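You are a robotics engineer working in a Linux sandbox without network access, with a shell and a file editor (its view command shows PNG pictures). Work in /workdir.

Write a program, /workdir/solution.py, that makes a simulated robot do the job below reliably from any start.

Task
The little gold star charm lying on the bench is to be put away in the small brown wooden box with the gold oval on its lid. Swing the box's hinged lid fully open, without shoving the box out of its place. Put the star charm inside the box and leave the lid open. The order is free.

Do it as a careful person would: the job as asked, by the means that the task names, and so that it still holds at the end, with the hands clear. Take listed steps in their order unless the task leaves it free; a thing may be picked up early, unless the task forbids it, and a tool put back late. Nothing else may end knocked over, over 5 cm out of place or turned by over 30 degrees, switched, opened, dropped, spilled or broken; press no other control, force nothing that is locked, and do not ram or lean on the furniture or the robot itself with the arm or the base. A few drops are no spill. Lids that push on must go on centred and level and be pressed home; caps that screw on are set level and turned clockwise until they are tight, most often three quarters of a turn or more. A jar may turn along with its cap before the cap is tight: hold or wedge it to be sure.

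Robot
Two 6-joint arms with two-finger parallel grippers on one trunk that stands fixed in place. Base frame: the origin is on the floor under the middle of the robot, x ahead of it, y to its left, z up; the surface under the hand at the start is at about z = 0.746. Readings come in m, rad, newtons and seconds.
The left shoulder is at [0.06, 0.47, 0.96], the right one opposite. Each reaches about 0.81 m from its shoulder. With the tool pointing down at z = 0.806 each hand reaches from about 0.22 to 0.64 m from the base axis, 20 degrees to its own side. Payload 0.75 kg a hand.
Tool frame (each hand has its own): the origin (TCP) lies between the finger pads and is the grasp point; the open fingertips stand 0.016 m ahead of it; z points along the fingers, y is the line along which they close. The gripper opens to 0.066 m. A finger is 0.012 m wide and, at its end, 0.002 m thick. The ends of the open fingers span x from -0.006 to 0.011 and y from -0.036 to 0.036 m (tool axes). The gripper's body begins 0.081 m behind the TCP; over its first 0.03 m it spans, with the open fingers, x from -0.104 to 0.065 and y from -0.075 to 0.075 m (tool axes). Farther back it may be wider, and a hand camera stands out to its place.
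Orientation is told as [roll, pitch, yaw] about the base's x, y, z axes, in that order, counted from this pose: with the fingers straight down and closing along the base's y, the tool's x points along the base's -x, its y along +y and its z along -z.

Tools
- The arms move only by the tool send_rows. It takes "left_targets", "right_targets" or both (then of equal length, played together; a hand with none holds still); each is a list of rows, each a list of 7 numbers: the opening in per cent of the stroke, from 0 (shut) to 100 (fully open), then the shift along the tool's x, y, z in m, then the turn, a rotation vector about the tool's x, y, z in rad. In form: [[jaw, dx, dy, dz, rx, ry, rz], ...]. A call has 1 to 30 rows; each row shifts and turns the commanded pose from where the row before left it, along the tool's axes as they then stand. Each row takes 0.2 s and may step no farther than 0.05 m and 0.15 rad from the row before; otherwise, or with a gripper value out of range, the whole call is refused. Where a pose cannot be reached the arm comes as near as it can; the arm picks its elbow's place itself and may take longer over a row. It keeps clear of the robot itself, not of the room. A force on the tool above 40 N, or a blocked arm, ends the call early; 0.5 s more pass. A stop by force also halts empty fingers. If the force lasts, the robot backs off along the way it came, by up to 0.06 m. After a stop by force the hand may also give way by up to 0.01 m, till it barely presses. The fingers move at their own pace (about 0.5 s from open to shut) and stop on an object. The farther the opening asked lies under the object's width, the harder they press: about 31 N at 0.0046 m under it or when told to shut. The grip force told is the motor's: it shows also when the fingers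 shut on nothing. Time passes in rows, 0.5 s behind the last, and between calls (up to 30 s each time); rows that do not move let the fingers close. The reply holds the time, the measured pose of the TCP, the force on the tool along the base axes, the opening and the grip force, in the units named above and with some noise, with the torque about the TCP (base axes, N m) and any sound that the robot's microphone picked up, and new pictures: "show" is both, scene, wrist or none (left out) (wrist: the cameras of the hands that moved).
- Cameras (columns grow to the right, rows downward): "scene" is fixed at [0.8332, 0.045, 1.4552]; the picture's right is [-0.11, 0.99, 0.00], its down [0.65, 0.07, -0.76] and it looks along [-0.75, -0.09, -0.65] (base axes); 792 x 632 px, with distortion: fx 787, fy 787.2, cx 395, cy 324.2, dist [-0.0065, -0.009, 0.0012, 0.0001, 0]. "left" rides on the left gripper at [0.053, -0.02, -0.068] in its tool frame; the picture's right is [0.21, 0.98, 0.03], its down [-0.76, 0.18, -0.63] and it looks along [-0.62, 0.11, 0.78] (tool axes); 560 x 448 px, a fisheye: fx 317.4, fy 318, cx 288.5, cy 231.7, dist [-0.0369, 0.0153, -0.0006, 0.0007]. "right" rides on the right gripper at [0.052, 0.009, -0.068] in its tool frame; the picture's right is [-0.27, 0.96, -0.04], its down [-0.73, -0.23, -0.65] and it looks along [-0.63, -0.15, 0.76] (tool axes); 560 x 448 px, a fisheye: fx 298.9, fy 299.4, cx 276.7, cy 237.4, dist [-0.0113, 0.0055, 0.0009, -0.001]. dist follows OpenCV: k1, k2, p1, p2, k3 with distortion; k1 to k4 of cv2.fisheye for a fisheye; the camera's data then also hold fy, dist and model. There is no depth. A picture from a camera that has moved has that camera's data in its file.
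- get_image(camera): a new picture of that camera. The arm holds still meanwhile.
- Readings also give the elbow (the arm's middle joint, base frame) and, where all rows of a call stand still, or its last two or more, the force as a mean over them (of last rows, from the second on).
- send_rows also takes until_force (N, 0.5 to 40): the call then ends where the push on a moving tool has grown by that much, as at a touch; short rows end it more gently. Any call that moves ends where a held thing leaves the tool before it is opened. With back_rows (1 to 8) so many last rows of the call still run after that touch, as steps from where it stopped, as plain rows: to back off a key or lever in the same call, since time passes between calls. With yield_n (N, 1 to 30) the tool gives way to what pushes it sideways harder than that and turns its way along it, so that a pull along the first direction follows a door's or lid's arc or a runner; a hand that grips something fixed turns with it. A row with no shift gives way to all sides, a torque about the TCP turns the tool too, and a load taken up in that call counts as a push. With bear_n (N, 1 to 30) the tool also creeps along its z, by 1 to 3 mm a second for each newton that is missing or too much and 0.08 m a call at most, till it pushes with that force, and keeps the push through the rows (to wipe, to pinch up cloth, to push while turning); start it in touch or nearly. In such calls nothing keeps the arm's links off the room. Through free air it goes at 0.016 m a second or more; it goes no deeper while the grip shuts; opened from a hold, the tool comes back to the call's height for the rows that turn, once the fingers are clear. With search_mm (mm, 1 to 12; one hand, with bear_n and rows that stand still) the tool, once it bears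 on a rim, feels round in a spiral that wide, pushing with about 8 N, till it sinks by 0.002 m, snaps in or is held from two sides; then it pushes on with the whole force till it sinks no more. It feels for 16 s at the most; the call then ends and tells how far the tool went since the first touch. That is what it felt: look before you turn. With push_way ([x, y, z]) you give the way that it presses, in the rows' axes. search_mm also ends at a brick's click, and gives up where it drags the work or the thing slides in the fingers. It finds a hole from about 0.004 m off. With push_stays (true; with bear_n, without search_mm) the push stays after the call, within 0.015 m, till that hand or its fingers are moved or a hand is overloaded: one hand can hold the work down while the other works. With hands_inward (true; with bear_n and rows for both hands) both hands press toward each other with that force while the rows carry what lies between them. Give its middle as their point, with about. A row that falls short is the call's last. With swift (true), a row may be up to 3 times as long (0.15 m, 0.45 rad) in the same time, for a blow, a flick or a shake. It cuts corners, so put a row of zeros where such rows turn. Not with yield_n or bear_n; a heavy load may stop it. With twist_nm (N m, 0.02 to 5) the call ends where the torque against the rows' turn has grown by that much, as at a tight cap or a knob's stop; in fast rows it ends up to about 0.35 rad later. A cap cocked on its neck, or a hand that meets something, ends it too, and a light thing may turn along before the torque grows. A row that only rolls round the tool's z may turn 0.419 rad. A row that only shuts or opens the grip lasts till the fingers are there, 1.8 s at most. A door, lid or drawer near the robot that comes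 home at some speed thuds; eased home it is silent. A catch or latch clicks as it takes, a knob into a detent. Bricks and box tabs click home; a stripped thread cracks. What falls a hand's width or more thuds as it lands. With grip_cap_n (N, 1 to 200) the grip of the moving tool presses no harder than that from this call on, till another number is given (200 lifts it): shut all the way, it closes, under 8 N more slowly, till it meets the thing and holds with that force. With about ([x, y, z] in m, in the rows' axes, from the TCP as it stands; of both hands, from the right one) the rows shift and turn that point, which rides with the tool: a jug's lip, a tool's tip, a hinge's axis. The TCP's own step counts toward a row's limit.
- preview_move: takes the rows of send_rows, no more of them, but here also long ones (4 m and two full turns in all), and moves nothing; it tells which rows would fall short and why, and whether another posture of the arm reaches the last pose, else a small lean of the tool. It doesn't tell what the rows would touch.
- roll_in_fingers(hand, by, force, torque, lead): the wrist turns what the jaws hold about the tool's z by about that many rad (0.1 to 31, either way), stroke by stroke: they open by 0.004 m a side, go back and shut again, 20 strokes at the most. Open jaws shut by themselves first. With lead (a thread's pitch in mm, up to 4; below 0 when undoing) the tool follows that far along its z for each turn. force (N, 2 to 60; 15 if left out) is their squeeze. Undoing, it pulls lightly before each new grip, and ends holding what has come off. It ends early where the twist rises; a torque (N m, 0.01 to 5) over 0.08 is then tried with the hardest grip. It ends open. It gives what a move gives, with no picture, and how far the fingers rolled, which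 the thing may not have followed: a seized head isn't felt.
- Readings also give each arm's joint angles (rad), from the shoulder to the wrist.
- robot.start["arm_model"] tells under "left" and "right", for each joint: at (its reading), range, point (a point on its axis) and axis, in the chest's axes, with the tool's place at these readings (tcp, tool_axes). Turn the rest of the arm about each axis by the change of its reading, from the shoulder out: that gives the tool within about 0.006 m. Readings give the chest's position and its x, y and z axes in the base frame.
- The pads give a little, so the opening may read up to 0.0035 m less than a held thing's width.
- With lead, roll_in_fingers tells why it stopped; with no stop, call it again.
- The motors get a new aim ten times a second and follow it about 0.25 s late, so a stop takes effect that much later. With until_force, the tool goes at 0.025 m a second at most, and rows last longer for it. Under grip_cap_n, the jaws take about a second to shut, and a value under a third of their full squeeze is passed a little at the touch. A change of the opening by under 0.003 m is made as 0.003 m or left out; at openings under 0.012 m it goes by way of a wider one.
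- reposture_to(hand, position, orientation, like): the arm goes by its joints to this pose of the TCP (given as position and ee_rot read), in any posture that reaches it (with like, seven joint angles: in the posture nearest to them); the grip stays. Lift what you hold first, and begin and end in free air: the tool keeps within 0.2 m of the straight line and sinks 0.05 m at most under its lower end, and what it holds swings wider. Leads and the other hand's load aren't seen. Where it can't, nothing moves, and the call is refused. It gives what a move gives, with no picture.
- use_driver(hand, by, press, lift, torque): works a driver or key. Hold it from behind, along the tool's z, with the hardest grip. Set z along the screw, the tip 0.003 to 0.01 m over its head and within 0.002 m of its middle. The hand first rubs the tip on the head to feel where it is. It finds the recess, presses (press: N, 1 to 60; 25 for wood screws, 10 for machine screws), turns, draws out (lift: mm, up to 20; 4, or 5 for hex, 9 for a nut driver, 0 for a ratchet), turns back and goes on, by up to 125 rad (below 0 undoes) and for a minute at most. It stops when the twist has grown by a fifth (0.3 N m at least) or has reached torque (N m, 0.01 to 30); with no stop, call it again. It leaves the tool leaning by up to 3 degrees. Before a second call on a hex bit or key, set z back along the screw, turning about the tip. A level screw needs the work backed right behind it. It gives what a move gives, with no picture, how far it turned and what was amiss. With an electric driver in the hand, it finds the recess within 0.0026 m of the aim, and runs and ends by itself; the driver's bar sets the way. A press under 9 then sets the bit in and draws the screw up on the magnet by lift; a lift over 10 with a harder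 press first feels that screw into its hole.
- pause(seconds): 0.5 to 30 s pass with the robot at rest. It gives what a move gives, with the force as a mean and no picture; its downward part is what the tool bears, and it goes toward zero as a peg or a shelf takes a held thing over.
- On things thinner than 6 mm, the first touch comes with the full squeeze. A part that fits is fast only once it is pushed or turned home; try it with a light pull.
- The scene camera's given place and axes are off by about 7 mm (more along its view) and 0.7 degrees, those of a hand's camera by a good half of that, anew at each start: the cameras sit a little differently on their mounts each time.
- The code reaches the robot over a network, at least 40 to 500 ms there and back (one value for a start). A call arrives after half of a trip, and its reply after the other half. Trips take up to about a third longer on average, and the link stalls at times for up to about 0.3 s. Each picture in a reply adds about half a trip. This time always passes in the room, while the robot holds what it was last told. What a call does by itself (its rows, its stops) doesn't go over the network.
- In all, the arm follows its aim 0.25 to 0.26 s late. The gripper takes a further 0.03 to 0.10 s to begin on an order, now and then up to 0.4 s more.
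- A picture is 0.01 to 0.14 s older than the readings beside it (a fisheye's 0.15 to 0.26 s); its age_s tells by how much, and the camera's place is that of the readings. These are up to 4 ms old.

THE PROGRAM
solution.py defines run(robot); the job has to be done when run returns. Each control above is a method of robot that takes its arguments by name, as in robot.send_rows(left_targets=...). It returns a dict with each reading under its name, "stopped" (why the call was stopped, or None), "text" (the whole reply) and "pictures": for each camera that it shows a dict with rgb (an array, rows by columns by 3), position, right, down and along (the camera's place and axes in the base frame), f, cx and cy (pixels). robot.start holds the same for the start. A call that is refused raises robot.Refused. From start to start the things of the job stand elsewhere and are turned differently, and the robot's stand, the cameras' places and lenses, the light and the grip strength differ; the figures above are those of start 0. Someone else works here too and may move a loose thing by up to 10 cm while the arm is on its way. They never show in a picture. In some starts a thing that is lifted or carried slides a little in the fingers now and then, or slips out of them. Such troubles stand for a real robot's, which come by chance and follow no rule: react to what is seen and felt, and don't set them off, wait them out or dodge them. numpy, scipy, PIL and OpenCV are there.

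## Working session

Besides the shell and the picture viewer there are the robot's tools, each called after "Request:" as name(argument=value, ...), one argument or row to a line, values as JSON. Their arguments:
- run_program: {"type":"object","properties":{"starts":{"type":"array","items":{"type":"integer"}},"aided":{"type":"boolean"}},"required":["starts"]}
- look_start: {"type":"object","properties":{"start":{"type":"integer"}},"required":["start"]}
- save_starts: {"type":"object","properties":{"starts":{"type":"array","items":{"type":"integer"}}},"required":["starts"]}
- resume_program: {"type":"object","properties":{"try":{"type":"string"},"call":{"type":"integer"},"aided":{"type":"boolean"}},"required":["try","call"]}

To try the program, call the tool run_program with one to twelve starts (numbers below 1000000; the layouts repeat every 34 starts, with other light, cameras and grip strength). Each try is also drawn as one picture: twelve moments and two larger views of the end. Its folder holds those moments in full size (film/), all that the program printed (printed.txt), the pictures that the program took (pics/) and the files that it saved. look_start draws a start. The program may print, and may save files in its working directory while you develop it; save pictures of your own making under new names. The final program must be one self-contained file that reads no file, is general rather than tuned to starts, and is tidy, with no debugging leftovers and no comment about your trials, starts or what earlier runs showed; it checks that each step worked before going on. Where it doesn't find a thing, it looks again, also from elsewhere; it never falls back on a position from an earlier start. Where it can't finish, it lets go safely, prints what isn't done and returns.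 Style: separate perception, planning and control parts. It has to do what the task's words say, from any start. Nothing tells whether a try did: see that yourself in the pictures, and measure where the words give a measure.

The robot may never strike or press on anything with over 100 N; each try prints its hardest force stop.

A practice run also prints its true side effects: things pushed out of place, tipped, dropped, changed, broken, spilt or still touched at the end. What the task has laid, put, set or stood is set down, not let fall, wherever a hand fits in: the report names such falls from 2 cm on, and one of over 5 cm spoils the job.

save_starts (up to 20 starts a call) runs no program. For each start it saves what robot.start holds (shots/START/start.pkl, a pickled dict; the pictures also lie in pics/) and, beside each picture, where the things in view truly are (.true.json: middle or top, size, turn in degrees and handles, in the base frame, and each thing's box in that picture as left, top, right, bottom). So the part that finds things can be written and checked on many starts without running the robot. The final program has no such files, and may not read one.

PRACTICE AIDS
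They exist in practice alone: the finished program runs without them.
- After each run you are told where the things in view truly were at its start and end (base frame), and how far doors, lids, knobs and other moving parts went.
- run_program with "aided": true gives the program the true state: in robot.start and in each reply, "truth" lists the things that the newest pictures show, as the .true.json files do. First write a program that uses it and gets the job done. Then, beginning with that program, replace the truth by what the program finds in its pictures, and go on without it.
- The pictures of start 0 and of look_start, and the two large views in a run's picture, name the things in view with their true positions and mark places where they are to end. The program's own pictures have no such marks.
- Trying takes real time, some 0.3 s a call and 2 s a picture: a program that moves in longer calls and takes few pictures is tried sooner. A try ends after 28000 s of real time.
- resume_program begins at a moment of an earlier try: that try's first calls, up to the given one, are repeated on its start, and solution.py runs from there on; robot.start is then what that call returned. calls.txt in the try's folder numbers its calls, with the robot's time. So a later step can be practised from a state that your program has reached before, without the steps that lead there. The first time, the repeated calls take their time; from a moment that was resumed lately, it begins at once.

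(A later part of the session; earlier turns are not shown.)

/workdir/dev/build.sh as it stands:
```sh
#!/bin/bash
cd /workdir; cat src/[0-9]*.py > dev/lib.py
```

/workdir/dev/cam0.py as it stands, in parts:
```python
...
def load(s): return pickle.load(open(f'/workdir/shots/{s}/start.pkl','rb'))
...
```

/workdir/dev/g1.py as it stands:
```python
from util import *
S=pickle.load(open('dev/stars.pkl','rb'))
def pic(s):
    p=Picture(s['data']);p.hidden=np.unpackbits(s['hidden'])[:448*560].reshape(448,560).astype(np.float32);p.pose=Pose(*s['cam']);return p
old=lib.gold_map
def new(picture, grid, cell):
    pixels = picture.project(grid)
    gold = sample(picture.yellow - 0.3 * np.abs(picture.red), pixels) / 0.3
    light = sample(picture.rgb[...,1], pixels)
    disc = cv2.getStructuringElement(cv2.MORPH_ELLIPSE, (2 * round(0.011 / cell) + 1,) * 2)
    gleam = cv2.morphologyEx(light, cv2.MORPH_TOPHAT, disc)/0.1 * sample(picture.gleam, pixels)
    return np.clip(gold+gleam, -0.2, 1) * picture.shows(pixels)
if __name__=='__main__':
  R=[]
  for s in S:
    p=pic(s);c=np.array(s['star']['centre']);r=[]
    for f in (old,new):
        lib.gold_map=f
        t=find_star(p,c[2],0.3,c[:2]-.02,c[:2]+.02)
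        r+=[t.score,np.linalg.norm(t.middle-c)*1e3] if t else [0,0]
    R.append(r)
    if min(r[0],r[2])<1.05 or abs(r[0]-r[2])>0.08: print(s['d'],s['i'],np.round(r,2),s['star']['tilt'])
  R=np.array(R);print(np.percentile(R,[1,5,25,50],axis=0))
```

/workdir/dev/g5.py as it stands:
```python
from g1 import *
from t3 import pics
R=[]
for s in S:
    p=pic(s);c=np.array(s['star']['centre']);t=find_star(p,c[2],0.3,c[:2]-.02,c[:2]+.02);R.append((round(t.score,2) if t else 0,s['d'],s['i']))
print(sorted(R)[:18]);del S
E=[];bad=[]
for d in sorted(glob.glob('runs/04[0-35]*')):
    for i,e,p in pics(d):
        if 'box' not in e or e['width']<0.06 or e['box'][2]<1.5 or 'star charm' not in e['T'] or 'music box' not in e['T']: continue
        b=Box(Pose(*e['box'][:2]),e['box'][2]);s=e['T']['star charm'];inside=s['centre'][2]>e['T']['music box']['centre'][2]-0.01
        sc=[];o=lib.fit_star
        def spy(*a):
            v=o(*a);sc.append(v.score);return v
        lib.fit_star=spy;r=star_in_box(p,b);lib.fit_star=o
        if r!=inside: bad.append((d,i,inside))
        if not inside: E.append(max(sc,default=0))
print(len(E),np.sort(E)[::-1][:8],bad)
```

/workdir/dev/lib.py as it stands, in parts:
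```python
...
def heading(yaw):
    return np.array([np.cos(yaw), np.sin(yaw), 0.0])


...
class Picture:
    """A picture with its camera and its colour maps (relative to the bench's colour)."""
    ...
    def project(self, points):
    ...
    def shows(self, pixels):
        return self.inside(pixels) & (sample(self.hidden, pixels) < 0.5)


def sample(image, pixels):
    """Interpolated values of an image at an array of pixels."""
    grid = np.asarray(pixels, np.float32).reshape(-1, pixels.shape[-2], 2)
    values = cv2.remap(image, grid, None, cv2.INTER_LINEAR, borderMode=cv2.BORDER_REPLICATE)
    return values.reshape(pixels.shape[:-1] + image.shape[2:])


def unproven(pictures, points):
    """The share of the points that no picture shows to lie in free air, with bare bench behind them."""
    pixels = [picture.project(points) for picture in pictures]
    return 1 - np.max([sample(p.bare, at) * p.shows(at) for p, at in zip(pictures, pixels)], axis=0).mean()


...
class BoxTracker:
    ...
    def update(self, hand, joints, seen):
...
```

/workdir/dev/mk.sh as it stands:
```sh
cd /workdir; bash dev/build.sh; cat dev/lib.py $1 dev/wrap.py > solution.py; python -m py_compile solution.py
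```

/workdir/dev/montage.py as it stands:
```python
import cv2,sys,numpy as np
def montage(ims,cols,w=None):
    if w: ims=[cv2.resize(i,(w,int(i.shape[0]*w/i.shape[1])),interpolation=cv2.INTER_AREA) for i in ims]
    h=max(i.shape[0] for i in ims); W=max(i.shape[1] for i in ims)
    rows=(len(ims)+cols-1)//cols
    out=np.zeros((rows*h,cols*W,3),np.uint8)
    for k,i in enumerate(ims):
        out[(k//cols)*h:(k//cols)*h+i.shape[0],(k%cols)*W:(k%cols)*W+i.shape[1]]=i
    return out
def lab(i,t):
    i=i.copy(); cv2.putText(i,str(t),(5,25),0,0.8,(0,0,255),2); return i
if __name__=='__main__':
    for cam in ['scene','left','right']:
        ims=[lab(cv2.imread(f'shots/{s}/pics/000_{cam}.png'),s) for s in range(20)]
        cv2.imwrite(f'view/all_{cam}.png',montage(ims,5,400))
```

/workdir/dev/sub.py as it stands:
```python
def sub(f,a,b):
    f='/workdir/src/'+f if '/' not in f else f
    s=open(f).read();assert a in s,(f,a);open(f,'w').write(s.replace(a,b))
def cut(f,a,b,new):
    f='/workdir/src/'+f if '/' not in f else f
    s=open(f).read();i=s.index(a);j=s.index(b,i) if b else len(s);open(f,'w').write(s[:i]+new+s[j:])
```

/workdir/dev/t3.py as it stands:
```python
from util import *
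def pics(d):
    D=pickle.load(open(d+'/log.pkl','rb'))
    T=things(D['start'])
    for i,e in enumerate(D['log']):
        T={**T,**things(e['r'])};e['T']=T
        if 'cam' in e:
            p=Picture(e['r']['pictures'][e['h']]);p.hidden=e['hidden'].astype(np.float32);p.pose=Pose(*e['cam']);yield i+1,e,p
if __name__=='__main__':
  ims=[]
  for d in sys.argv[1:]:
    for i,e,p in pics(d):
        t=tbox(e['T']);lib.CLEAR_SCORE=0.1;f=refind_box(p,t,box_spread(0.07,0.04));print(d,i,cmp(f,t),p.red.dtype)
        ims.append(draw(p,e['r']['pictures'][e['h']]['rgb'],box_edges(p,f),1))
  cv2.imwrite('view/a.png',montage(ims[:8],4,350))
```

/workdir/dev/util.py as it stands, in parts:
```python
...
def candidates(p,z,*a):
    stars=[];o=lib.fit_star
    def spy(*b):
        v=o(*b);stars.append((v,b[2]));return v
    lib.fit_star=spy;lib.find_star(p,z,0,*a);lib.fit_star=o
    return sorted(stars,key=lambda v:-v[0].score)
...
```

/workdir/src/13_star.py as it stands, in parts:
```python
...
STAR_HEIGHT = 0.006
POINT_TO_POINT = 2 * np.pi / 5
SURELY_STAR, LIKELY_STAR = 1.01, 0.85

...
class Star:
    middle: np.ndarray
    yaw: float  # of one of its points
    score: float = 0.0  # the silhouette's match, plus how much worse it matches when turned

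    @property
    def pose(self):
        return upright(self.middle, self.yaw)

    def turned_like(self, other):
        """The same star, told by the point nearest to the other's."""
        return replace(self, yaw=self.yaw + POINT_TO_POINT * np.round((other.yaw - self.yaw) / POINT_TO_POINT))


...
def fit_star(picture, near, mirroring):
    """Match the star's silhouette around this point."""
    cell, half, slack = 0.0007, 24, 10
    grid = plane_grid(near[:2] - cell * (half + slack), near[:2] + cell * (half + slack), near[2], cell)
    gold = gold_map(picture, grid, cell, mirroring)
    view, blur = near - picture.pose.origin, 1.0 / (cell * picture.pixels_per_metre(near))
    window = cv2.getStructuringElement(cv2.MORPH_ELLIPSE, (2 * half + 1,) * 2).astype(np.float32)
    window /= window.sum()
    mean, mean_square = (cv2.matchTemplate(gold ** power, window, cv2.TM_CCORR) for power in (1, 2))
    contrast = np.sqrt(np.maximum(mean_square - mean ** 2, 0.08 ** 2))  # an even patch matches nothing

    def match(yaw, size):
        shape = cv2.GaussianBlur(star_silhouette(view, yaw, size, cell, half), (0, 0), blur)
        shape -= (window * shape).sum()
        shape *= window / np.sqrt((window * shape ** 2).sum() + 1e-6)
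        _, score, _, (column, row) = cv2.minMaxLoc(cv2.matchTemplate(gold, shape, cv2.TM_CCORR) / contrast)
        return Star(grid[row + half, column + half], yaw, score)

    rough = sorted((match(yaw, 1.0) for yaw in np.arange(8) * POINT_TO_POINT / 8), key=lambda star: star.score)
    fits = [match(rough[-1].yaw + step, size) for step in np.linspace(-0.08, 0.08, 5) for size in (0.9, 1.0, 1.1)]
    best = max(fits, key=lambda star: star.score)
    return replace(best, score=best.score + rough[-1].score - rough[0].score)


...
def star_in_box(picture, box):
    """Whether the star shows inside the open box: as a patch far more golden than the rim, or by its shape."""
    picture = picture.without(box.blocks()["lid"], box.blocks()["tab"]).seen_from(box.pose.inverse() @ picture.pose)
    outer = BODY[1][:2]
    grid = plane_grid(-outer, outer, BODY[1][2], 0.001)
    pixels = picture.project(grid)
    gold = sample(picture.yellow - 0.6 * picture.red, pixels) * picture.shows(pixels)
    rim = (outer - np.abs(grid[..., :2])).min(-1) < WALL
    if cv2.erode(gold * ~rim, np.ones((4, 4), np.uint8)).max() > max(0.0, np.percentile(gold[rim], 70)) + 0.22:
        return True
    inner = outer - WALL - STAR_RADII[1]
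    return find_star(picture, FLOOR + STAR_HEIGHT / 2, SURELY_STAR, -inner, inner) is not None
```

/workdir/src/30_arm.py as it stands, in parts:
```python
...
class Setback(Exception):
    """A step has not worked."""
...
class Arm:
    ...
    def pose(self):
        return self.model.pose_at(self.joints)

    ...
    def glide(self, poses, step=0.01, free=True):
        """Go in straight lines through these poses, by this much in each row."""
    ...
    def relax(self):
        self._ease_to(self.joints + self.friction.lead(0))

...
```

View /workdir/view/a.png

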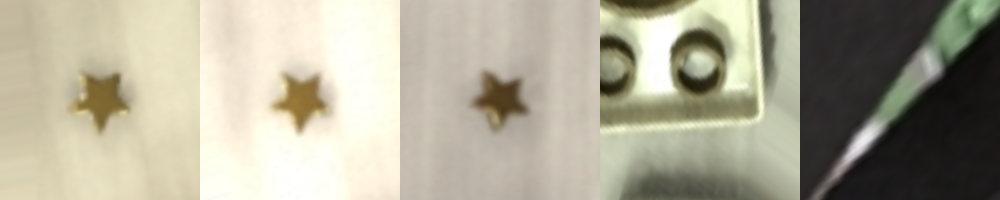

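```bash
cd /workdir; cat > dev/g8.py <<'E'
from util import *
import os
from multiprocessing import Pool
def ring(p,v):
    t=np.linspace(0,2*np.pi,24,endpoint=False)
    P=np.concatenate([v.middle+r*np.column_stack([np.cos(t),np.sin(t),0*t]) for r in (0.026,0.034)])
    px=p.project(P);ok=p.shows(px)
    return float(sample(p.bare,px)[ok].mean()) if ok.any() else 0
def one(s):
    st=load(s);T={}
    for f in glob.glob(f'shots/{s}/**/*.true.json',recursive=True):
        j=json.load(open(f));j=j['things'] if isinstance(j,dict) else j
        T.update({x['name']:x for x in j})
    c=np.array(T['star charm']['centre']);R=[]
    for cam in('scene','left','right'):
        p=Picture(st['pictures'][cam])
        C=candidates(p,c[2]);seen=False
        for v,m in C:
            true=np.linalg.norm(v.middle-c)<(0.04 if cam=='scene' else 0.07)
            if true and seen: continue
            seen|=true
            R.append((true,round(v.score,2),round(ring(p,v),2),s,cam,tuple(np.round(v.middle[:2],2).tolist())))
    return R
with Pool(4) as P: R=sum(P.map(one,sorted(map(int,os.listdir('shots')))),[])
print('true scene',[r[1:4] for r in sorted(r for r in R if r[0] and r[4]=='scene')][:25])
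print('false');[print(r[1:]) for r in sorted((r for r in R if not r[0]),reverse=True)[:22]]
E
python dev/g8.py
```

```text
true scene [(1.11, 0.98, 340), (1.15, 0.92, 34), (1.15, 1.0, 15), (1.19, 0.99, 3), (1.19, 1.0, 7), (1.21, 0.79, 346), (1.21, 1.0, 343), (1.22, 0.67, 36), (1.22, 0.87, 345), (1.22, 0.99, 37), (1.23, 1.0, 35), (1.23, 1.0, 347), (1.24, 0.65, 341), (1.24, 0.66, 53), (1.24, 0.9, 45), (1.25, 1.0, 51), (1.25, 1.0, 350), (1.26, 0.98, 6), (1.27, 0.87, 19), (1.27, 0.98, 1), (1.27, 1.0, 16), (1.27, 1.0, 40), (1.27, 1.0, 46), (1.28, 0.73, 48), (1.28, 1.0, 9)]
false
(1.01, 0.0, 15, 'scene', (0.6, 0.18))
(1.0, 0.0, 52, 'right', (0.6, -0.45))
(1.0, 0.0, 52, 'right', (0.6, -0.45))
(0.98, 0.55, 357, 'right', (0.55, -0.0))
(0.98, 0.35, 357, 'right', (0.58, -0.08))
(0.97, 0.31, 8, 'scene', (0.49, 0.31))
(0.97, 0.21, 342, 'scene', (0.49, 0.12))
(0.97, 0.0, 355, 'right', (0.44, 0.01))
(0.97, 0.0, 355, 'right', (0.44, 0.01))
(0.96, 0.26, 36, 'left', (0.59, 0.13))
(0.96, 0.06, 342, 'scene', (0.53, 0.12))
(0.96, 0.0, 347, 'scene', (0.33, 0.2))
(0.96, 0.0, 347, 'scene', (0.33, 0.2))
(0.96, 0.0, 37, 'left', (0.6, -0.11))
(0.95, 0.11, 35, 'scene', (0.5, 0.21))
(0.95, 0.02, 36, 'left', (0.59, -0.45))
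(0.95, 0.02, 36, 'left', (0.59, -0.45))
(0.95, 0.0, 352, 'right', (0.44, 0.15))
(0.95, 0.0, 352, 'right', (0.44, 0.15))
(0.95, 0.0, 350, 'right', (0.4, 0.14))
(0.95, 0.0, 50, 'right', (0.43, 0.14))
(0.95, 0.0, 50, 'right', (0.43, 0.14))
```

```bash
cd /workdir/dev; cat > ed.py <<'E'
from sub import *
sub('13_star.py','''    return replace(best, score=best.score + rough[-1].score - rough[0].score)
''','''    around = best.middle + [radius * heading(yaw) for radius in (0.026, 0.034) for yaw in np.arange(24) * np.pi / 12]
    return replace(best, score=best.score + rough[-1].score - rough[0].score - 0.12 * unproven([picture], around))
''')
sub('13_star.py',"# the silhouette's match, plus how much worse it matches when turned","# the silhouette's match, plus how much worse it matches when turned, less any clutter around")
sub('13_star.py',"FLOOR + STAR_HEIGHT / 2, SURELY_STAR,","FLOOR + STAR_HEIGHT / 2, LIKELY_STAR,")
sub('13_star.py',"SURELY_STAR, LIKELY_STAR = 1.01, 0.85","SURELY_STAR, LIKELY_STAR = 1.0, 0.82")
E
python ed.py; cd ..; bash dev/mk.sh; python dev/g8.py | head -12;  timeout 550 python dev/g5.py 2>&1 | tail -4
```

```text
true scene [(np.float32(1.11), 0.98, 340), (np.float32(1.14), 0.92, 34), (np.float32(1.15), 1.0, 15), (np.float32(1.18), 0.67, 36), (np.float32(1.18), 0.79, 346), (np.float32(1.19), 0.65, 341), (np.float32(1.19), 0.99, 3), (np.float32(1.19), 1.0, 7), (np.float32(1.2), 0.66, 53), (np.float32(1.21), 0.87, 345), (np.float32(1.21), 1.0, 343), (np.float32(1.22), 0.99, 37), (np.float32(1.23), 0.9, 45), (np.float32(1.23), 1.0, 35), (np.float32(1.23), 1.0, 347), (np.float32(1.24), 0.52, 2), (np.float32(1.25), 0.73, 48), (np.float32(1.25), 0.87, 19), (np.float32(1.25), 1.0, 51), (np.float32(1.25), 1.0, 350), (np.float32(1.26), 0.98, 6), (np.float32(1.27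), 0.57, 13), (np.float32(1.27), 0.64, 342), (np.float32(1.27), 0.84, 359), (np.float32(1.27), 0.98, 1)]
false
(np.float32(0.92), 0.55, 357, 'right', (0.55, -0.0))
(np.float32(0.9), 0.35, 357, 'right', (0.58, -0.08))
(np.float32(0.89), 0.0, 15, 'scene', (0.6, 0.18))
(np.float32(0.88), 0.31, 8, 'scene', (0.49, 0.31))
(np.float32(0.88), 0.21, 342, 'scene', (0.49, 0.12))
(np.float32(0.88), 0.0, 52, 'right', (0.6, -0.45))
(np.float32(0.88), 0.0, 52, 'right', (0.6, -0.45))
(np.float32(0.87), 0.26, 36, 'left', (0.59, 0.13))
(np.float32(0.85), 0.63, 34, 'left', (0.52, 0.43))
(np.float32(0.85), 0.41, 344, 'right', (0.58, -0.15))
[(0, '039_start1', 115), (0, '041_start12', 61), (0, '041_start12', 67), (0, '041_start12', 69), (0, '041_start12', 74), (0, '041_start12', 82), (np.float32(0.31), '039_start15', 129), (np.float32(0.69), '040_start12', 109), (np.float32(0.79), '040_start12', 92), (np.float32(0.81), '040_start12', 101), (np.float32(1.07), '035_start7', 47), (np.float32(1.15), '035_start7', 61), (np.float32(1.16), '040_start11', 65), (np.float32(1.18), '039_start19', 119), (np.float32(1.18), '045_start53', 193), (np.float32(1.18), '045_start53', 202), (np.float32(1.18), '045_start53', 268), (np.float32(1.19), '045_start53', 133)]
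7 [0.6  0.59 0.55 0.54 0.51 0.51 0.5 ] []
```

```bash
cd /workdir; sed -n '/^16[3-9] /,/^20[1-3] /p' runs/052_start25/out.txt | cut -c1-190 | sed 's/lid .* star/star/'; cat src/30_arm.py
```

```text
165 l travel<travel<home_in at [346.  -83.8 827.3] miss [ 0.4  3.8 -2.3] w 43.8 F [-10.  18.   3.]  star [0.371, -0.12, 0.748] t0
166 l limber<home_in<pick_star at [355.  -84.4 838.9] miss [-0.6  0.4 -3.8] w 43.8 F [-1.  2. -8.]  star [0.371, -0.12, 0.748] t0
167 l limber<home_in<pick_star at [351.  -91.7 842.9] miss [ 1.5 -1.1 -0.2] w 43.8 F [-10.  20.   1.]  star [0.371, -0.12, 0.748] t0
168 l limber<home_in<pick_star at [344.9 -86.8 825.6] miss [-0.4  0.  -2. ] w 43.8 F [ 3. -4.  5.]  star [0.371, -0.12, 0.748] t0
169 l limber<home_in<pick_star at [344.9 -83.8 826.8] miss [-1.2 -0.  -0.5] w 43.8 F [ 11. -24.  -4.]  star [0.371, -0.12, 0.748] t0
   k refind_star 170 [ 373.7 -116.4  749.8] d [15.   4.3] 0 1.40 
171 l glide<settle<<lambda> at [ 371.3 -106.8  773.6] miss [-0.3  0.2 -2. ] w 43.8 F [-13.  20.   4.]  star [0.371, -0.12, 0.748] t0
   k refind_star 172 [ 374.7 -117.4  749.8] d [ 1. -1.] 0 1.43 
173 l glide<settle<touch_down at [ 379.  -120.7  755.9] miss [ 0.9 -0.8 -0.6] w 43.8 F [-14.  26.   5.]  star [0.371, -0.12, 0.748] t0
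174 l glide<touch_down<stand_astride_star at [ 378.9 -120.5  752.6] miss [ 0.7 -0.7  2.1] w 43.8 F [-13.  22.  10.]  star [0.371, -0.12, 0.748] t0
175 l glide<touch_down<stand_astride_star at [ 379.2 -120.9  752.6] miss [ 1.  -1.2  6.1] w 43.8 F [-9. 19. 12.]  star [0.371, -0.12, 0.748] t0
176 l _ease_to<relax<touch_down at [ 381.3 -123.3  759.9]  w 43.8 F [-12.  23.   3.]  star [0.371, -0.12, 0.748] t0
   k refind_star 177 [ 367.7 -109.8  761.1] d [-7.   7.6] 2 1.27 
178 l glide<stand_astride_star<pick_star at [ 383.1 -124.5  772. ] miss [ 1.6 -1.2  0. ] w 43.8 F [ 6. -9. -8.]  star [0.371, -0.12, 0.748] t0
179 l glide<settle<touch_down at [ 369.2 -110.3  765. ] miss [ 0.3 -0.6 -2.9] w 43.8 F [ 15. -26.  -7.]  star [0.371, -0.12, 0.748] t0
180 l glide<settle<touch_down at [ 369.2 -109.9  765.7] miss [ 0.3 -0.3 -2.2] w 43.8 F [  7. -16.  -8.]  star [0.371, -0.12, 0.748] t0
181 l glide<settle<touch_down at [ 369.2 -108.9  765.3] miss [ 0.3  0.7 -2.6] w 43.8 F [ 3. -7. -9.]  star [0.371, -0.12, 0.748] t0
182 l glide<settle<touch_down at [ 370.1 -110.   768.1] miss [ 1.2 -0.4  0.2] w 43.8 F [ 11. -22.  -6.]  star [0.371, -0.12, 0.748] t0
183 l glide<touch_down<stand_astride_star at [ 368.9 -110.4  763.7] miss [ 0.  -0.8  1.8] w 43.8 F [ 4. -6.  4.]  star [0.371, -0.12, 0.748] t0
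184 l glide<touch_down<stand_astride_star at [ 369.1 -109.7  759.3] miss [ 0.2 -0.1  1.4] w 43.8 F [ 1. -3.  5.]  star [0.371, -0.12, 0.748] t0
185 l glide<touch_down<stand_astride_star at [ 367.9 -109.9  755.7] miss [-1.  -0.3  1.9] w 43.8 F [ 2. -4.  4.]  star [0.371, -0.12, 0.748] t0
186 l glide<touch_down<stand_astride_star at [ 368.4 -110.2  752.9] miss [-0.5 -0.6  3. ] w 43.8 F [-1. -0.  6.]  star [0.371, -0.12, 0.748] t0
187 l glide<touch_down<stand_astride_star at [ 370.4 -113.   752.8] miss [ 1.5 -3.4  6.9] w 43.8 F [-14.  24.   8.]  star [0.371, -0.12, 0.748] t0
188 l _ease_to<relax<touch_down at [ 370.5 -112.5  752.9]  w 43.8 F [-7. 11. -2.]  star [0.371, -0.12, 0.748] t0
   k refind_star 189 [ 372.1 -114.2  754.1] d [ 4.4 -4.4] -2 1.40 
190 l glide<stand_astride_star<pick_star at [ 370.5 -112.1  767.6] miss [-0.   0.3  2.8] w 43.8 F [ 14. -24.  -8.]  star [0.371, -0.12, 0.748] t0
191 l glide<settle<touch_down at [ 374.6 -116.8  765.2] miss [ 0.3 -2.1  4.3] w 43.8 F [-15.  24.   4.]  star [0.371, -0.12, 0.748] t0
192 l glide<settle<touch_down at [ 375.2 -113.9  763.1] miss [0.9 0.7 2.2] w 43.8 F [ 16. -28.  -8.]  star [0.371, -0.12, 0.748] t0
193 l glide<settle<touch_down at [ 374.7 -114.6  760.2] miss [ 0.5  0.  -0.7] w 43.8 F [-10.  19.   5.]  star [0.371, -0.12, 0.748] t0
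194 l glide<touch_down<stand_astride_star at [ 375.1 -115.4  754.8] miss [ 0.8 -0.7 -0.2] w 43.8 F [-8. 17.  5.]  star [0.371, -0.12, 0.748] t0
195 l glide<touch_down<stand_astride_star at [ 375.3 -115.2  752.9] miss [ 1.  -0.6  2. ] w 43.8 F [  6. -12.   8.]  star [0.371, -0.12, 0.748] t0
196 l glide<touch_down<stand_astride_star at [ 375.2 -115.2  752.8] miss [ 0.8 -0.7  5.9] w 43.8 F [-4. 11. 12.]  star [0.371, -0.12, 0.748] t0
197 l _ease_to<relax<touch_down at [ 375.6 -115.4  755.9]  w 43.8 F [-10.  18.   0.]  star [0.371, -0.12, 0.748] t0
   k refind_star 198 [ 369.7 -111.8  757.2] d [-2.4  2.4] 0 1.36 
199 l set_jaws<pick_star<g at [ 376.6 -116.5  758.7]  w 0.9 F [-9. 16.  1.]  star [0.375, -0.129, 0.748] t0
200 l set_jaws<pick_star<g at [ 376.6 -116.7  758.3]  w 44.4 F [-11.  20.   1.]  star [0.375, -0.129, 0.748] t0
   !! Setback 200 the fingers have missed the star
201 l glide<recover at [366.5 -95.3 804.6] miss [-0.8  1.7  1.2] w 44.4 F [ 13. -25.  -5.]  star [0.375, -0.129, 0.748] t0
# =================================================================== control

# Per joint: how far the aim leads it on average, and how much more or less when it moves up or down.
OFFSET = np.array([0.0, -0.0065, -0.0005, 0.0, 0.0, 0.0])
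PLAY = np.array([0.003, 0.0175, 0.0075, 0.004, 0.004, 0.0035])
STIFFNESS = np.array([200, 225, 300, 65, 80, 15])
SWAY = np.array([0.008, 0.012, 0.026, 0.02, 0.02, 0.02])
STRAIGHT = 0.43  # the elbow's reading below which the arm is about straight
REST_POSTURE = [0.1, -0.15, 0.0, 1.75, 0.0, 1.55, 0.1]  # either arm's readings in its rest pose
TOOL_DOWN = np.diag([-1.0, 1.0, -1.0])  # the tool's axes from which its orientation is counted
AIM_NOISE = np.array([0.0005] * 3 + [0.0045] * 3)  # of the pose that the motors are told


class Setback(Exception):
    """A step has not worked."""


class Impasse(Setback):
    """A step has failed in a way that trying again is unlikely to mend."""


class NoWay(Setback):
    """A hand cannot get to its goal without coming too near to something."""


class Friction:
    """A Kalman filter over the joints' offset and play, which change as the arm moves."""

    def __init__(self):
        self.state = np.r_[OFFSET, PLAY]
        self.covariance = self.doubt = np.diag(np.r_[0.4 * PLAY, 0.25 * PLAY] ** 2)

    def lead(self, way):
        return self.state[:6] + way * self.state[6:]

    def learn(self, way, lead, distance, noise):
        self.covariance = self.covariance + min(1.0, distance / 1.5) * (self.doubt - self.covariance)
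        moved = way != 0
        slopes = np.hstack([np.eye(6), np.diag(way)])[moved]
        noise = (noise + np.diag(0.06 * PLAY) ** 2)[np.ix_(moved, moved)]
        gain = self.covariance @ slopes.T @ np.linalg.inv(slopes @ self.covariance @ slopes.T + noise)
        self.state = self.state + gain @ (lead - self.lead(way))[moved]
        self.covariance = self.covariance - gain @ slopes @ self.covariance


class Arm:
    """Moves one soft arm accurately, by leading each joint by what its friction takes."""

    def __init__(self, robot, hand, arms):
        self.robot, self.hand, self.arms = robot, hand, arms
        self.width = self.opening = robot.start[hand + "_width"]
        picture = Picture(robot.start["pictures"][hand])
        picture = picture.seen_from(self._tool(robot.start).inverse() @ picture.pose)
        self.camera, _ = fit_camera_mount(picture, self.width)
        self.model = ArmModel(robot.start, hand, self.camera.origin)
        self.aim = self.joints = self.model.inverse(self._tool(robot.start) @ TIP_IN_TOOL)
        self.elbow = robot.start[hand + "_joint angles"][3]
        self.friction = Friction()

    @property
    def pose(self):
        return self.model.pose_at(self.joints)

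    def blocks(self):
        return self.model.blocks(self.pose, self.width)

    def _tool(self, reply):
        axes = Rotation.from_euler("xyz", reply[self.hand + "_ee_rot"]).as_matrix() @ TOOL_DOWN
        return Pose(np.array(reply[self.hand + "_position"]), axes)

    def read(self, reply):
        """Take in a reply; False if the robot has given up this hand's aim."""
        self.joints = self.model.inverse(self._tool(reply) @ TIP_IN_TOOL)
        self.width, self.load = reply[self.hand + "_width"], np.array(reply[self.hand + "_force"])
        self.torque = np.array(reply[self.hand + "_wrist_torque"])
        self.elbow = reply[self.hand + "_joint angles"][3]
        self.stop = reply["stopped"] or ""
        kept = not self.stop and f"{self.hand} hand out of reach" not in reply["text"]
        if not kept:
            self.aim = self.joints
        return kept

    def _share(self, reply):
        """Let both arms read a reply; False if this one's aim has been given up."""
        return {hand: arm.read(reply) for hand, arm in self.arms.items()}[self.hand]

    def _play(self, aims, **options):
        """Lead the joints through these aims and let them come to rest; False if the robot stops short."""
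        tools = [self.model.forward(aim) @ TIP_IN_TOOL.inverse() for aim in [self.aim, *aims, aims[-1]]]
        tools = tools[:1] + [pose for a, b in zip(tools, tools[1:]) for pose in between(a, b, 0.049, 0.149)]
        steps = [a.inverse() @ b for a, b in zip(tools, tools[1:])]
        jaw = min(100.0, 100 * self.opening / STROKE)
        rows = [np.r_[jaw, step.origin, rotvec_of(step.axes)].tolist() for step in steps]
        for first in range(0, len(rows), 30):
            try:
                reply = self.robot.send_rows(**{self.hand + "_targets": rows[first:first + 30]}, **options)
            except self.robot.Refused as refusal:
                raise Setback(f"a move of the {self.hand} hand was refused: {refusal}") from refusal
            if not self._share(reply):
                return False
        self.aim = aims[-1]
        return True

    def _send(self, aims, **options):
        """Play the aims. Go on after a stop for mere friction, in a stretched arm, or for a thing that is let go."""
        for _ in range(5):
            if self._play(aims, **options):
                return
            mere_friction = "force" in self.stop and self.joints[2] < STRETCHED
            let_go = "left the tool" in self.stop and self.opening > 0
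            if not (mere_friction or let_go):
                break
            aims = aims[np.linalg.norm(np.array(aims) - self.joints, axis=1).argmin():]
        raise Setback(f"the {self.hand} hand was stopped: {self.stop or 'out of reach'}")

    def _aim_noise(self, joints):
        """The covariance of the joints' aims."""
        root = np.linalg.solve(self.model.slopes(joints), np.diag(AIM_NOISE))
        return root @ root.T

    def follow(self, route, free=True):
        """Go through these joint angles. A free move, touching nothing, also tells the joints' friction."""
        route = np.vstack([self.joints, route])
        steps = np.diff(route, axis=0)
        ways = np.sign(np.vstack([steps[0], steps]))
        self._send(route + self.friction.lead(ways))
        noise = self._aim_noise(self.joints)
        last_stretch = (steps * np.cumprod(ways[:0:-1] == ways[-1], axis=0)[::-1]).sum(0)
        clear = free & (last_stretch ** 2 > 2 * np.diag(noise))
        self.friction.learn(ways[-1] * clear, self.aim - self.joints, np.abs(steps[:, :5]).sum(0).max(), noise)

    def limber(self):
        """Sway a little, to learn the joints' friction in this posture."""
        sway = np.array([[1, -1, -1, 1, 1, 1], [0, 0, -2, 0, 2, 0], [-1, 1, -1, 1, 1, -1], [0] * 6]) * SWAY
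        for joints in self.joints + sway:
            self.follow([joints])

    def glide(self, poses, step=0.01, free=True):
        """Go in straight lines through these poses, by this much in each row."""
        stops = [self.pose, *poses]
        route = [self.model.joints_for(pose) for a, b in zip(stops, stops[1:]) for pose in between(a, b, step, 0.06)]
        least = min(0.0, self.model.leeway(self.joints).min())
        if min(self.model.leeway(joints).min() for joints in route) < least:
            raise Setback(f"the {self.hand} hand cannot reach that far")
        self.follow(route, free)

    def settle(self, pose, tolerance=0.0013):
        for _ in range(4):
            off = self.pose.inverse() @ pose
            if np.abs(off.origin).max() < tolerance and np.linalg.norm(rotvec_of(off.axes)) < 0.03:
                return
            self.glide([pose])

    def fold(self):
        """Rows could buckle a straight arm the wrong way, so it goes to its rest pose by its joints."""
        rest = rest_pose(self.model)
        position = (rest @ TIP_IN_TOOL.inverse()).origin.tolist()
        with suppress(self.robot.Refused):
            reply = self.robot.reposture_to(hand=self.hand, position=position, orientation=[0, 0, 0], like=REST_POSTURE)
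            self.aim = self.model.inverse(rest)
            self._share(reply)

    def travel(self, goal, obstacles):
        if self.elbow < STRAIGHT and UNSEEN_BENCH.distance(self.pose.origin) > 0.05:
            self.fold()
        route = plan_route(self.model, self.pose, goal, max(self.width, self.opening), obstacles)
        if route is None:
            raise NoWay(f"the {self.hand} hand finds no free way")
        self.follow(route)

    def _wind_up(self, force, torque=(0, 0, 0)):
        """How far the aim has to lie beyond the joints for the fingertips to bear with this force and torque."""
        return np.r_[force, torque] @ self.model.slopes(self.joints) / STIFFNESS

    def _ease_to(self, aim):
        self._send(np.linspace(self.aim, aim, int(np.abs(aim - self.aim).max() / 0.025) + 2)[1:])

    def urge(self, start, goal, force, torque):
        """Go on from about the start to the goal, bearing on the work with this force and torque."""
        joints = self.model.joints_for(goal)
        way = np.clip((joints - self.model.joints_for(start)) / 0.002, -1, 1)
        self._ease_to(joints + self.friction.lead(way) + self._wind_up(force, torque))

    def relax(self):
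        self._ease_to(self.joints + self.friction.lead(0))

    def bear_down(self, force, way):
        """Press this way on what the fingertips touch, till the motors tell this downward force."""
        height = self.pose.origin[2]
        for _ in range(6):
            missing = force - self.load[2]
            if missing < 3:
                break
            self._ease_to(self.aim + self._wind_up(min(10.0, 0.7 * missing) * way))
            if self.pose.origin[2] < height - 0.01:
                raise Setback(f"nothing bears the {self.hand} hand")

    def touch_down(self, pose):
        """Lower the fingertips, from just above this pose, till something bears them."""
        self.settle(pose.shifted(0.008 * UP))
        for depth in np.arange(-0.002, 0.025, 0.004):
            before = self.pose.origin[2]
            self.glide([pose.shifted(-depth * UP)], 0.003, free=False)
            sunk, lag = before - self.pose.origin[2], self.pose.origin[2] - pose.origin[2] + depth
            if (sunk < 0.002 and lag > 0.003) or (self.load[2] > 17 and lag > 0.0015):
                return self.relax()
        raise Setback(f"the {self.hand} hand does not feel the bench")

    def set_jaws(self, opening, force=200):
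        self.opening = opening
        self._send([self.aim], grip_cap_n=force)

    def look(self):
        picture = Picture(self.robot.get_image(camera=self.hand)["pictures"][self.hand])
        picture.hidden = finger_mask(picture.seen_from(self.camera), self.width)
        return picture.seen_from(self.pose @ TIP_IN_TOOL.inverse() @ self.camera)
```

```bash
cd /workdir; for f in runs/04[5-9]*/out.txt runs/05*/out.txt; do grep -B1 'relax<touch_down' $f | grep -v '^--' | sed 's/.* at \[\([^]]*\)\].*/\1/' | awk -v f=$(echo $f | cut -d/ -f2) '{if(NR%2==1)z=$3; else printf "%s:%.1f ",f,$3-z}'; done; echo
cd dev; cat > ed.py <<'E'
from sub import *
sub('30_arm.py','''                return self.relax()
        raise Setback(f"the {self.hand} hand does not feel the bench")
''','''                break
        else:
            raise Setback(f"the {self.hand} hand does not feel the bench")
        touch = self.pose
        self.relax()
        if self.pose.origin[2] > touch.origin[2] + 0.001:
            self.glide([touch], 0.002, free=False)
''')
E
python ed.py; cd ..; bash dev/mk.sh
```

```text
045_start23:0.3 045_start23:0.9 045_start53:0.5 045_start53:0.5 045_start53:0.6 045_start53:0.8 045_start53:0.1 045_start53:0.5 046_start53:0.0 046_start53:-0.1 046_start53:0.0 046_start54:0.1 046_start55:0.3 046_start56:0.1 046_start57:1.0 046_start71:0.7 046_start71:0.2 046_start71:0.2 046_start71:0.2 046_start71:0.7 046_start78:1.9 046_start78:2.1 046_start78:-0.2 046_start87:0.1 046_start87:0.2 046_start87:2.5 046_start87:2.2 049_start42:1.5 049_start42:0.5 049_start53:0.0 049_start53:0.1 049_start53:-0.1 049_start69:0.3 049_start70:-0.2 049_start82:0.3 049_start83:0.1 050_start103:0.2 050_start105:0.4 050_start105:0.2 050_start105:3.2 050_start116:0.0 050_start116:0.1 050_start116:6.9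 050_start116:0.1 050_start116:0.1 050_start116:0.7 050_start116:0.2 050_start69:0.2 050_start90:0.1 050_start91:0.3 052_start25:7.3 052_start25:0.1 052_start25:3.1 052_start25:1.3 052_start25:1.0 052_start33:0.0 053_start31:0.3 053_start33:0.2 053_start65:-0.1 053_start67:0.3 
```

Request:
run_program(
  starts=[137,138,139,142,146,150,151,153,155,161,162,159],
  aided=true,
)

```text
start 137: the program ran to its end; ended at 319 s after 173 calls; force stops 0; side effects: none; picture: runs/054_start137/film.png
truly, at the start (base frame, m): music box lid middle [0.329, 0.004, 0.822], turned to -0.0 degrees (shut 0.0, open 100.0); star charm middle [0.398, -0.161, 0.757], turned 63.0 degrees; music box middle [0.329, 0.004, 0.785], turned 98.0 degrees; music box crank middle [0.388, 0.03, 0.784], turned to 0.5 degrees (shut 0.0, open 360.0); nail drill bit middle [0.364, 0.264, 0.766], turned to 0.0 degrees (shut 0.0, open 360.0); ring middle [0.463, 0.177, 0.761], turned -68.0 degrees; bangle middle [0.5, 0.132, 0.763], turned -68.0 degrees; ring dish middle [0.494, 0.147, 0.76], turned -68.0 degrees; ring middle [0.497, 0.192, 0.762], turned -68.0 degrees; felt cleaning pad middle [0.505, 0.252, 0.768]; nail drill switch middle [0.384, 0.354, 0.784], slid to 0.0 (shut 0.0, open 0.008); make-up brush middle [0.51, 0.032, 0.764], turned 4.0 degrees; nail drill middle [0.383, 0.35, 0.767], turned -102.0 degrees; make-up brush middle [0.513, 0.002, 0.764], turned 4.0 degrees; water jug middle [0.488, -0.301, 0.817], turned -79.0 degrees; brush washer key middle [0.477, -0.147, 0.782], slid to -0.0 (shut 0.0, open 0.002)
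truly, at the end (base frame, m): music box lid middle [0.275, 0.001, 0.86], turned to 98.8 degrees (shut 0.0, open 100.0); star charm middle [0.323, -0.029, 0.785], turned 120.0 degrees; music box middle [0.327, 0.01, 0.785], turned 100.0 degrees; gel brush middle [0.489, 0.473, 0.834], turned -86.0 degrees; gel brush middle [0.487, 0.5, 0.834], turned -86.0 degrees; bag sealer arm middle [0.401, -0.53, 0.821], turned to -0.0 degrees (shut 0.0, open 18.0); nail polish cap middle [0.518, 0.413, 0.809], turned -110.0 degrees; nail drill switch middle [0.384, 0.354, 0.784], slid to 0.0 (shut 0.0, open 0.008); gel brush pot middle [0.488, 0.486, 0.797], turned -86.0 degrees; nail polish cap middle [0.523, 0.341, 0.809], turned -64.0 degrees; loose nail tip middle [0.402, 0.46, 0.757], turned 39.0 degrees; nail drill middle [0.383, 0.35, 0.767], turned -102.0 degrees; loose nail tip middle [0.438, 0.453, 0.757], turned -66.0 degrees; water jug middle [0.488, -0.301, 0.817], turned -79.0 degrees; packing board middle [0.322, -0.533, 0.766], turned -86.0 degrees; bag sealer middle [0.402, -0.548, 0.78], turned -86.0 degrees
truly, parts that move: music box lid turns from 0 (shut) to 100 (open) degrees: -0 at the start, -0 to 98.8 on the way, 98.8 at the end; music box crank turns from 0 (shut) to 360 (open) degrees: 0.5 at the start, 0.5 to 4.3 on the way, 4.3 at the end; nail drill bit turns from 0 (shut) to 360 (open) degrees: 0 at the start, 0 to 0 on the way, 0 at the end; nail drill switch slides from 0 (shut) to 8 (open) mm: 0 at the start, 0 to 0 on the way, 0 at the end; brush washer key slides from 0 (shut) to 2 (open) mm: -0 at the start, -0 to -0 on the way, -0 at the end; bag sealer arm turns from 0 (shut) to 18 (open) degrees: -0 at the start, -0 to -0 on the way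, -0 at the end; brush washer mat turns from 0 (shut) to 360 (open) degrees: -0 at the start, -0 to -0 on the way, 0 at the end; dust collector switch slides from 0 (shut) to 8 (open) mm: 0 at the start, 0 to 0 on the way, 0 at the end
Setback: the star is not in sight.
Setback: the fingers have missed the star.
The lid is open and the star lies in the box.

start 138: the program ran to its end; ended at 341 s after 158 calls; force stops 0; side effects: none; picture: runs/054_start138/film.png
truly, at the start (base frame, m): music box lid middle [0.349, -0.005, 0.819], turned to -0.0 degrees (shut 0.0, open 100.0); star charm middle [0.335, -0.085, 0.754], turned -44.0 degrees; music box middle [0.349, -0.004, 0.782], turned -38.0 degrees; music box crank middle [0.324, -0.064, 0.781], turned to 0.5 degrees (shut 0.0, open 360.0); brush washer key middle [0.503, -0.152, 0.779], slid to -0.0 (shut 0.0, open 0.002); water jug middle [0.514, -0.319, 0.814], turned -157.0 degrees; brush washer mat middle [0.565, -0.18, 0.785], turned to -0.0 degrees (shut 0.0, open 360.0); brush washer middle [0.552, -0.174, 0.79], turned -114.0 degrees; make-up brush middle [0.517, -0.087, 0.761], turned -5.0 degrees; make-up brush middle [0.52, -0.057, 0.761], turned -5.0 degrees; nail drill bit middle [0.493, 0.186, 0.763], turned to 0.0 degrees (shut 0.0, open 360.0); nail drill switch middle [0.481, 0.277, 0.781], slid to 0.0 (shut 0.0, open 0.008); ring middle [0.506, 0.121, 0.758], turned -90.0 degrees; make-up brush middle [0.522, -0.027, 0.761], turned -5.0 degrees; wax warmer dial middle [0.62, -0.287, 0.791], turned to 0.0 degrees (shut 0.0, open 120.0); nail drill middle [0.481, 0.273, 0.764], turned -83.0 degrees
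truly, at the end (base frame, m): music box lid middle [0.385, 0.041, 0.857], turned to 99.6 degrees (shut 0.0, open 100.0); star charm middle [0.334, 0.034, 0.782], turned 88.0 degrees; music box middle [0.352, 0.0, 0.782], turned -39.0 degrees; bag sealer arm middle [0.326, -0.565, 0.818], turned to -0.0 degrees (shut 0.0, open 18.0); gel brush middle [0.57, 0.412, 0.831], turned -95.0 degrees; gel brush middle [0.572, 0.439, 0.831], turned -95.0 degrees; packing board middle [0.248, -0.556, 0.801], turned -95.0 degrees; loose nail tip middle [0.482, 0.413, 0.754], turned 30.0 degrees; water jug middle [0.514, -0.319, 0.814], turned -157.0 degrees; bag sealer middle [0.324, -0.582, 0.777], turned -95.0 degrees; tin of wax middle [0.518, -0.489, 0.768], turned -95.0 degrees; tin of wax middle [0.524, -0.414, 0.768], turned -95.0 degrees; emery board middle [0.49, 0.512, 0.753], turned -92.0 degrees; gel brush pot middle [0.571, 0.425, 0.794], turned -95.0 degrees; loose nail tip middle [0.517, 0.4, 0.754], turned -75.0 degrees; nail drill switch middle [0.481, 0.277, 0.781], slid to 0.0 (shut 0.0, open 0.008)
truly, parts that move: music box lid turns from 0 (shut) to 100 (open) degrees: -0 at the start, -0 to 99.6 on the way, 99.6 at the end; music box crank turns from 0 (shut) to 360 (open) degrees: 0.5 at the start, 0.5 to 3.3 on the way, 3.3 at the end; brush washer key slides from 0 (shut) to 2 (open) mm: -0 at the start, -0 to -0 on the way, -0 at the end; brush washer mat turns from 0 (shut) to 360 (open) degrees: -0 at the start, -0 to -0 on the way, -0 at the end; nail drill bit turns from 0 (shut) to 360 (open) degrees: 0 at the start, 0 to 0 on the way, 0 at the end; nail drill switch slides from 0 (shut) to 8 (open) mm: 0 at the start, 0 to 0 on the way, 0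 at the end; wax warmer dial turns from 0 (shut) to 120 (open) degrees: 0 at the start, 0 to 0 on the way, 0 at the end; ultrasonic cleaner key slides from 0 (shut) to 2 (open) mm: -0 at the start, -0 to -0 on the way, -0 at the end
The lid is open and the star lies in the box.

start 139: the program ran to its end; ended at 337 s after 164 calls; force stops 0; side effects: none; picture: runs/054_start139/film.png
truly, at the start (base frame, m): music box lid middle [0.303, 0.152, 0.822], turned to -0.0 degrees (shut 0.0, open 100.0); star charm middle [0.348, -0.269, 0.757], turned 166.0 degrees; music box middle [0.303, 0.152, 0.785], turned 179.0 degrees; music box crank middle [0.287, 0.214, 0.784], turned to 0.5 degrees (shut 0.0, open 360.0); nail drill switch middle [0.454, 0.29, 0.784], slid to 0.0 (shut 0.0, open 0.008); nail drill middle [0.456, 0.287, 0.767], turned -52.0 degrees; nail polish cap middle [0.554, 0.239, 0.809], turned -56.0 degrees; nail drill bit middle [0.511, 0.218, 0.765], turned to 0.0 degrees (shut 0.0, open 360.0); nail polish bottle middle [0.554, 0.239, 0.778], turned -56.0 degrees; gel brush middle [0.58, 0.372, 0.834], turned -94.0 degrees; nail polish cap middle [0.6, 0.309, 0.809], turned -118.0 degrees; felt cleaning pad middle [0.564, 0.151, 0.767]; ring middle [0.523, 0.089, 0.761], turned -85.0 degrees; loose nail tip middle [0.495, 0.383, 0.757], turned 44.0 degrees; gel brush middle [0.581, 0.399, 0.834], turned -94.0 degrees; loose nail tip middle [0.527, 0.36, 0.757], turned -74.0 degrees
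truly, at the end (base frame, m): music box lid middle [0.304, 0.097, 0.86], turned to 100.0 degrees (shut 0.0, open 100.0); star charm middle [0.332, 0.13, 0.785], turned 88.0 degrees; music box middle [0.305, 0.15, 0.785], turned 179.0 degrees; bag sealer arm middle [0.351, -0.608, 0.821], turned to -0.0 degrees (shut 0.0, open 18.0); water jug middle [0.501, -0.374, 0.817], turned -114.0 degrees; gel brush middle [0.58, 0.372, 0.834], turned -94.0 degrees; nail drill switch middle [0.454, 0.29, 0.784], slid to 0.0 (shut 0.0, open 0.008); emery board middle [0.498, 0.472, 0.756], turned -91.0 degrees; loose nail tip middle [0.495, 0.383, 0.757], turned 44.0 degrees; nail drill middle [0.456, 0.287, 0.767], turned -52.0 degrees; tin of wax middle [0.547, -0.454, 0.771], turned -94.0 degrees; gel brush pot middle [0.58, 0.386, 0.797], turned -94.0 degrees; emery board middle [0.533, 0.485, 0.756], turned 79.0 degrees; loose nail tip middle [0.527, 0.36, 0.757], turned -74.0 degrees; tin of wax middle [0.542, -0.529, 0.771], turned -94.0 degrees; loose nail tip middle [0.551, 0.426, 0.757], turned -39.0 degrees
truly, parts that move: music box lid turns from 0 (shut) to 100 (open) degrees: -0 at the start, -0 to 100 on the way, 100 at the end; music box crank turns from 0 (shut) to 360 (open) degrees: 0.5 at the start, 0.5 to 4.3 on the way, 4.3 at the end; nail drill switch slides from 0 (shut) to 8 (open) mm: 0 at the start, 0 to 0 on the way, 0 at the end; nail drill bit turns from 0 (shut) to 360 (open) degrees: 0 at the start, 0 to 0 on the way, 0 at the end; bag sealer arm turns from 0 (shut) to 18 (open) degrees: -0 at the start, -0 to -0 on the way, -0 at the end; brush washer key slides from 0 (shut) to 2 (open) mm: -0 at the start, -0 to -0 on the way, -0 at the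 end; brush washer mat turns from 0 (shut) to 360 (open) degrees: -0 at the start, -0 to -0 on the way, -0 at the end; dust collector switch slides from 0 (shut) to 8 (open) mm: 0 at the start, 0 to 0 on the way, 0 at the end
Setback: the work is not where it was.
The lid is open and the star lies in the box.

start 142: the program ran to its end; ended at 1220 s after 598 calls; force stops 0; side effects: none; picture: runs/054_start142/film.png
truly, at the start (base frame, m): music box lid middle [0.317, 0.182, 0.815], turned to -0.0 degrees (shut 0.0, open 100.0); star charm middle [0.424, -0.153, 0.75], turned -70.0 degrees; music box middle [0.317, 0.182, 0.778], turned 45.0 degrees; music box crank middle [0.373, 0.15, 0.777], turned to 0.5 degrees (shut 0.0, open 360.0); nail drill switch middle [0.487, 0.31, 0.777], slid to 0.0 (shut 0.0, open 0.008); gel brush middle [0.58, 0.464, 0.827], turned -90.0 degrees; brush washer key middle [0.507, -0.138, 0.775], slid to -0.0 (shut 0.0, open 0.002); nail drill middle [0.486, 0.307, 0.76], turned -116.0 degrees; gel brush middle [0.58, 0.491, 0.827], turned -90.0 degrees; nail drill bit middle [0.447, 0.228, 0.759], turned to 0.0 degrees (shut 0.0, open 360.0); loose nail tip middle [0.435, 0.493, 0.75], turned 1.0 degrees; nail polish cap middle [0.606, 0.367, 0.802], turned -87.0 degrees; nail polish cap middle [0.606, 0.403, 0.802], turned -114.0 degrees; nail polish cap middle [0.603, 0.303, 0.802], turned -91.0 degrees; loose nail tip middle [0.503, 0.462, 0.75], turned -80.0 degrees; gel brush pot middle [0.58, 0.478, 0.79], turned -90.0 degrees
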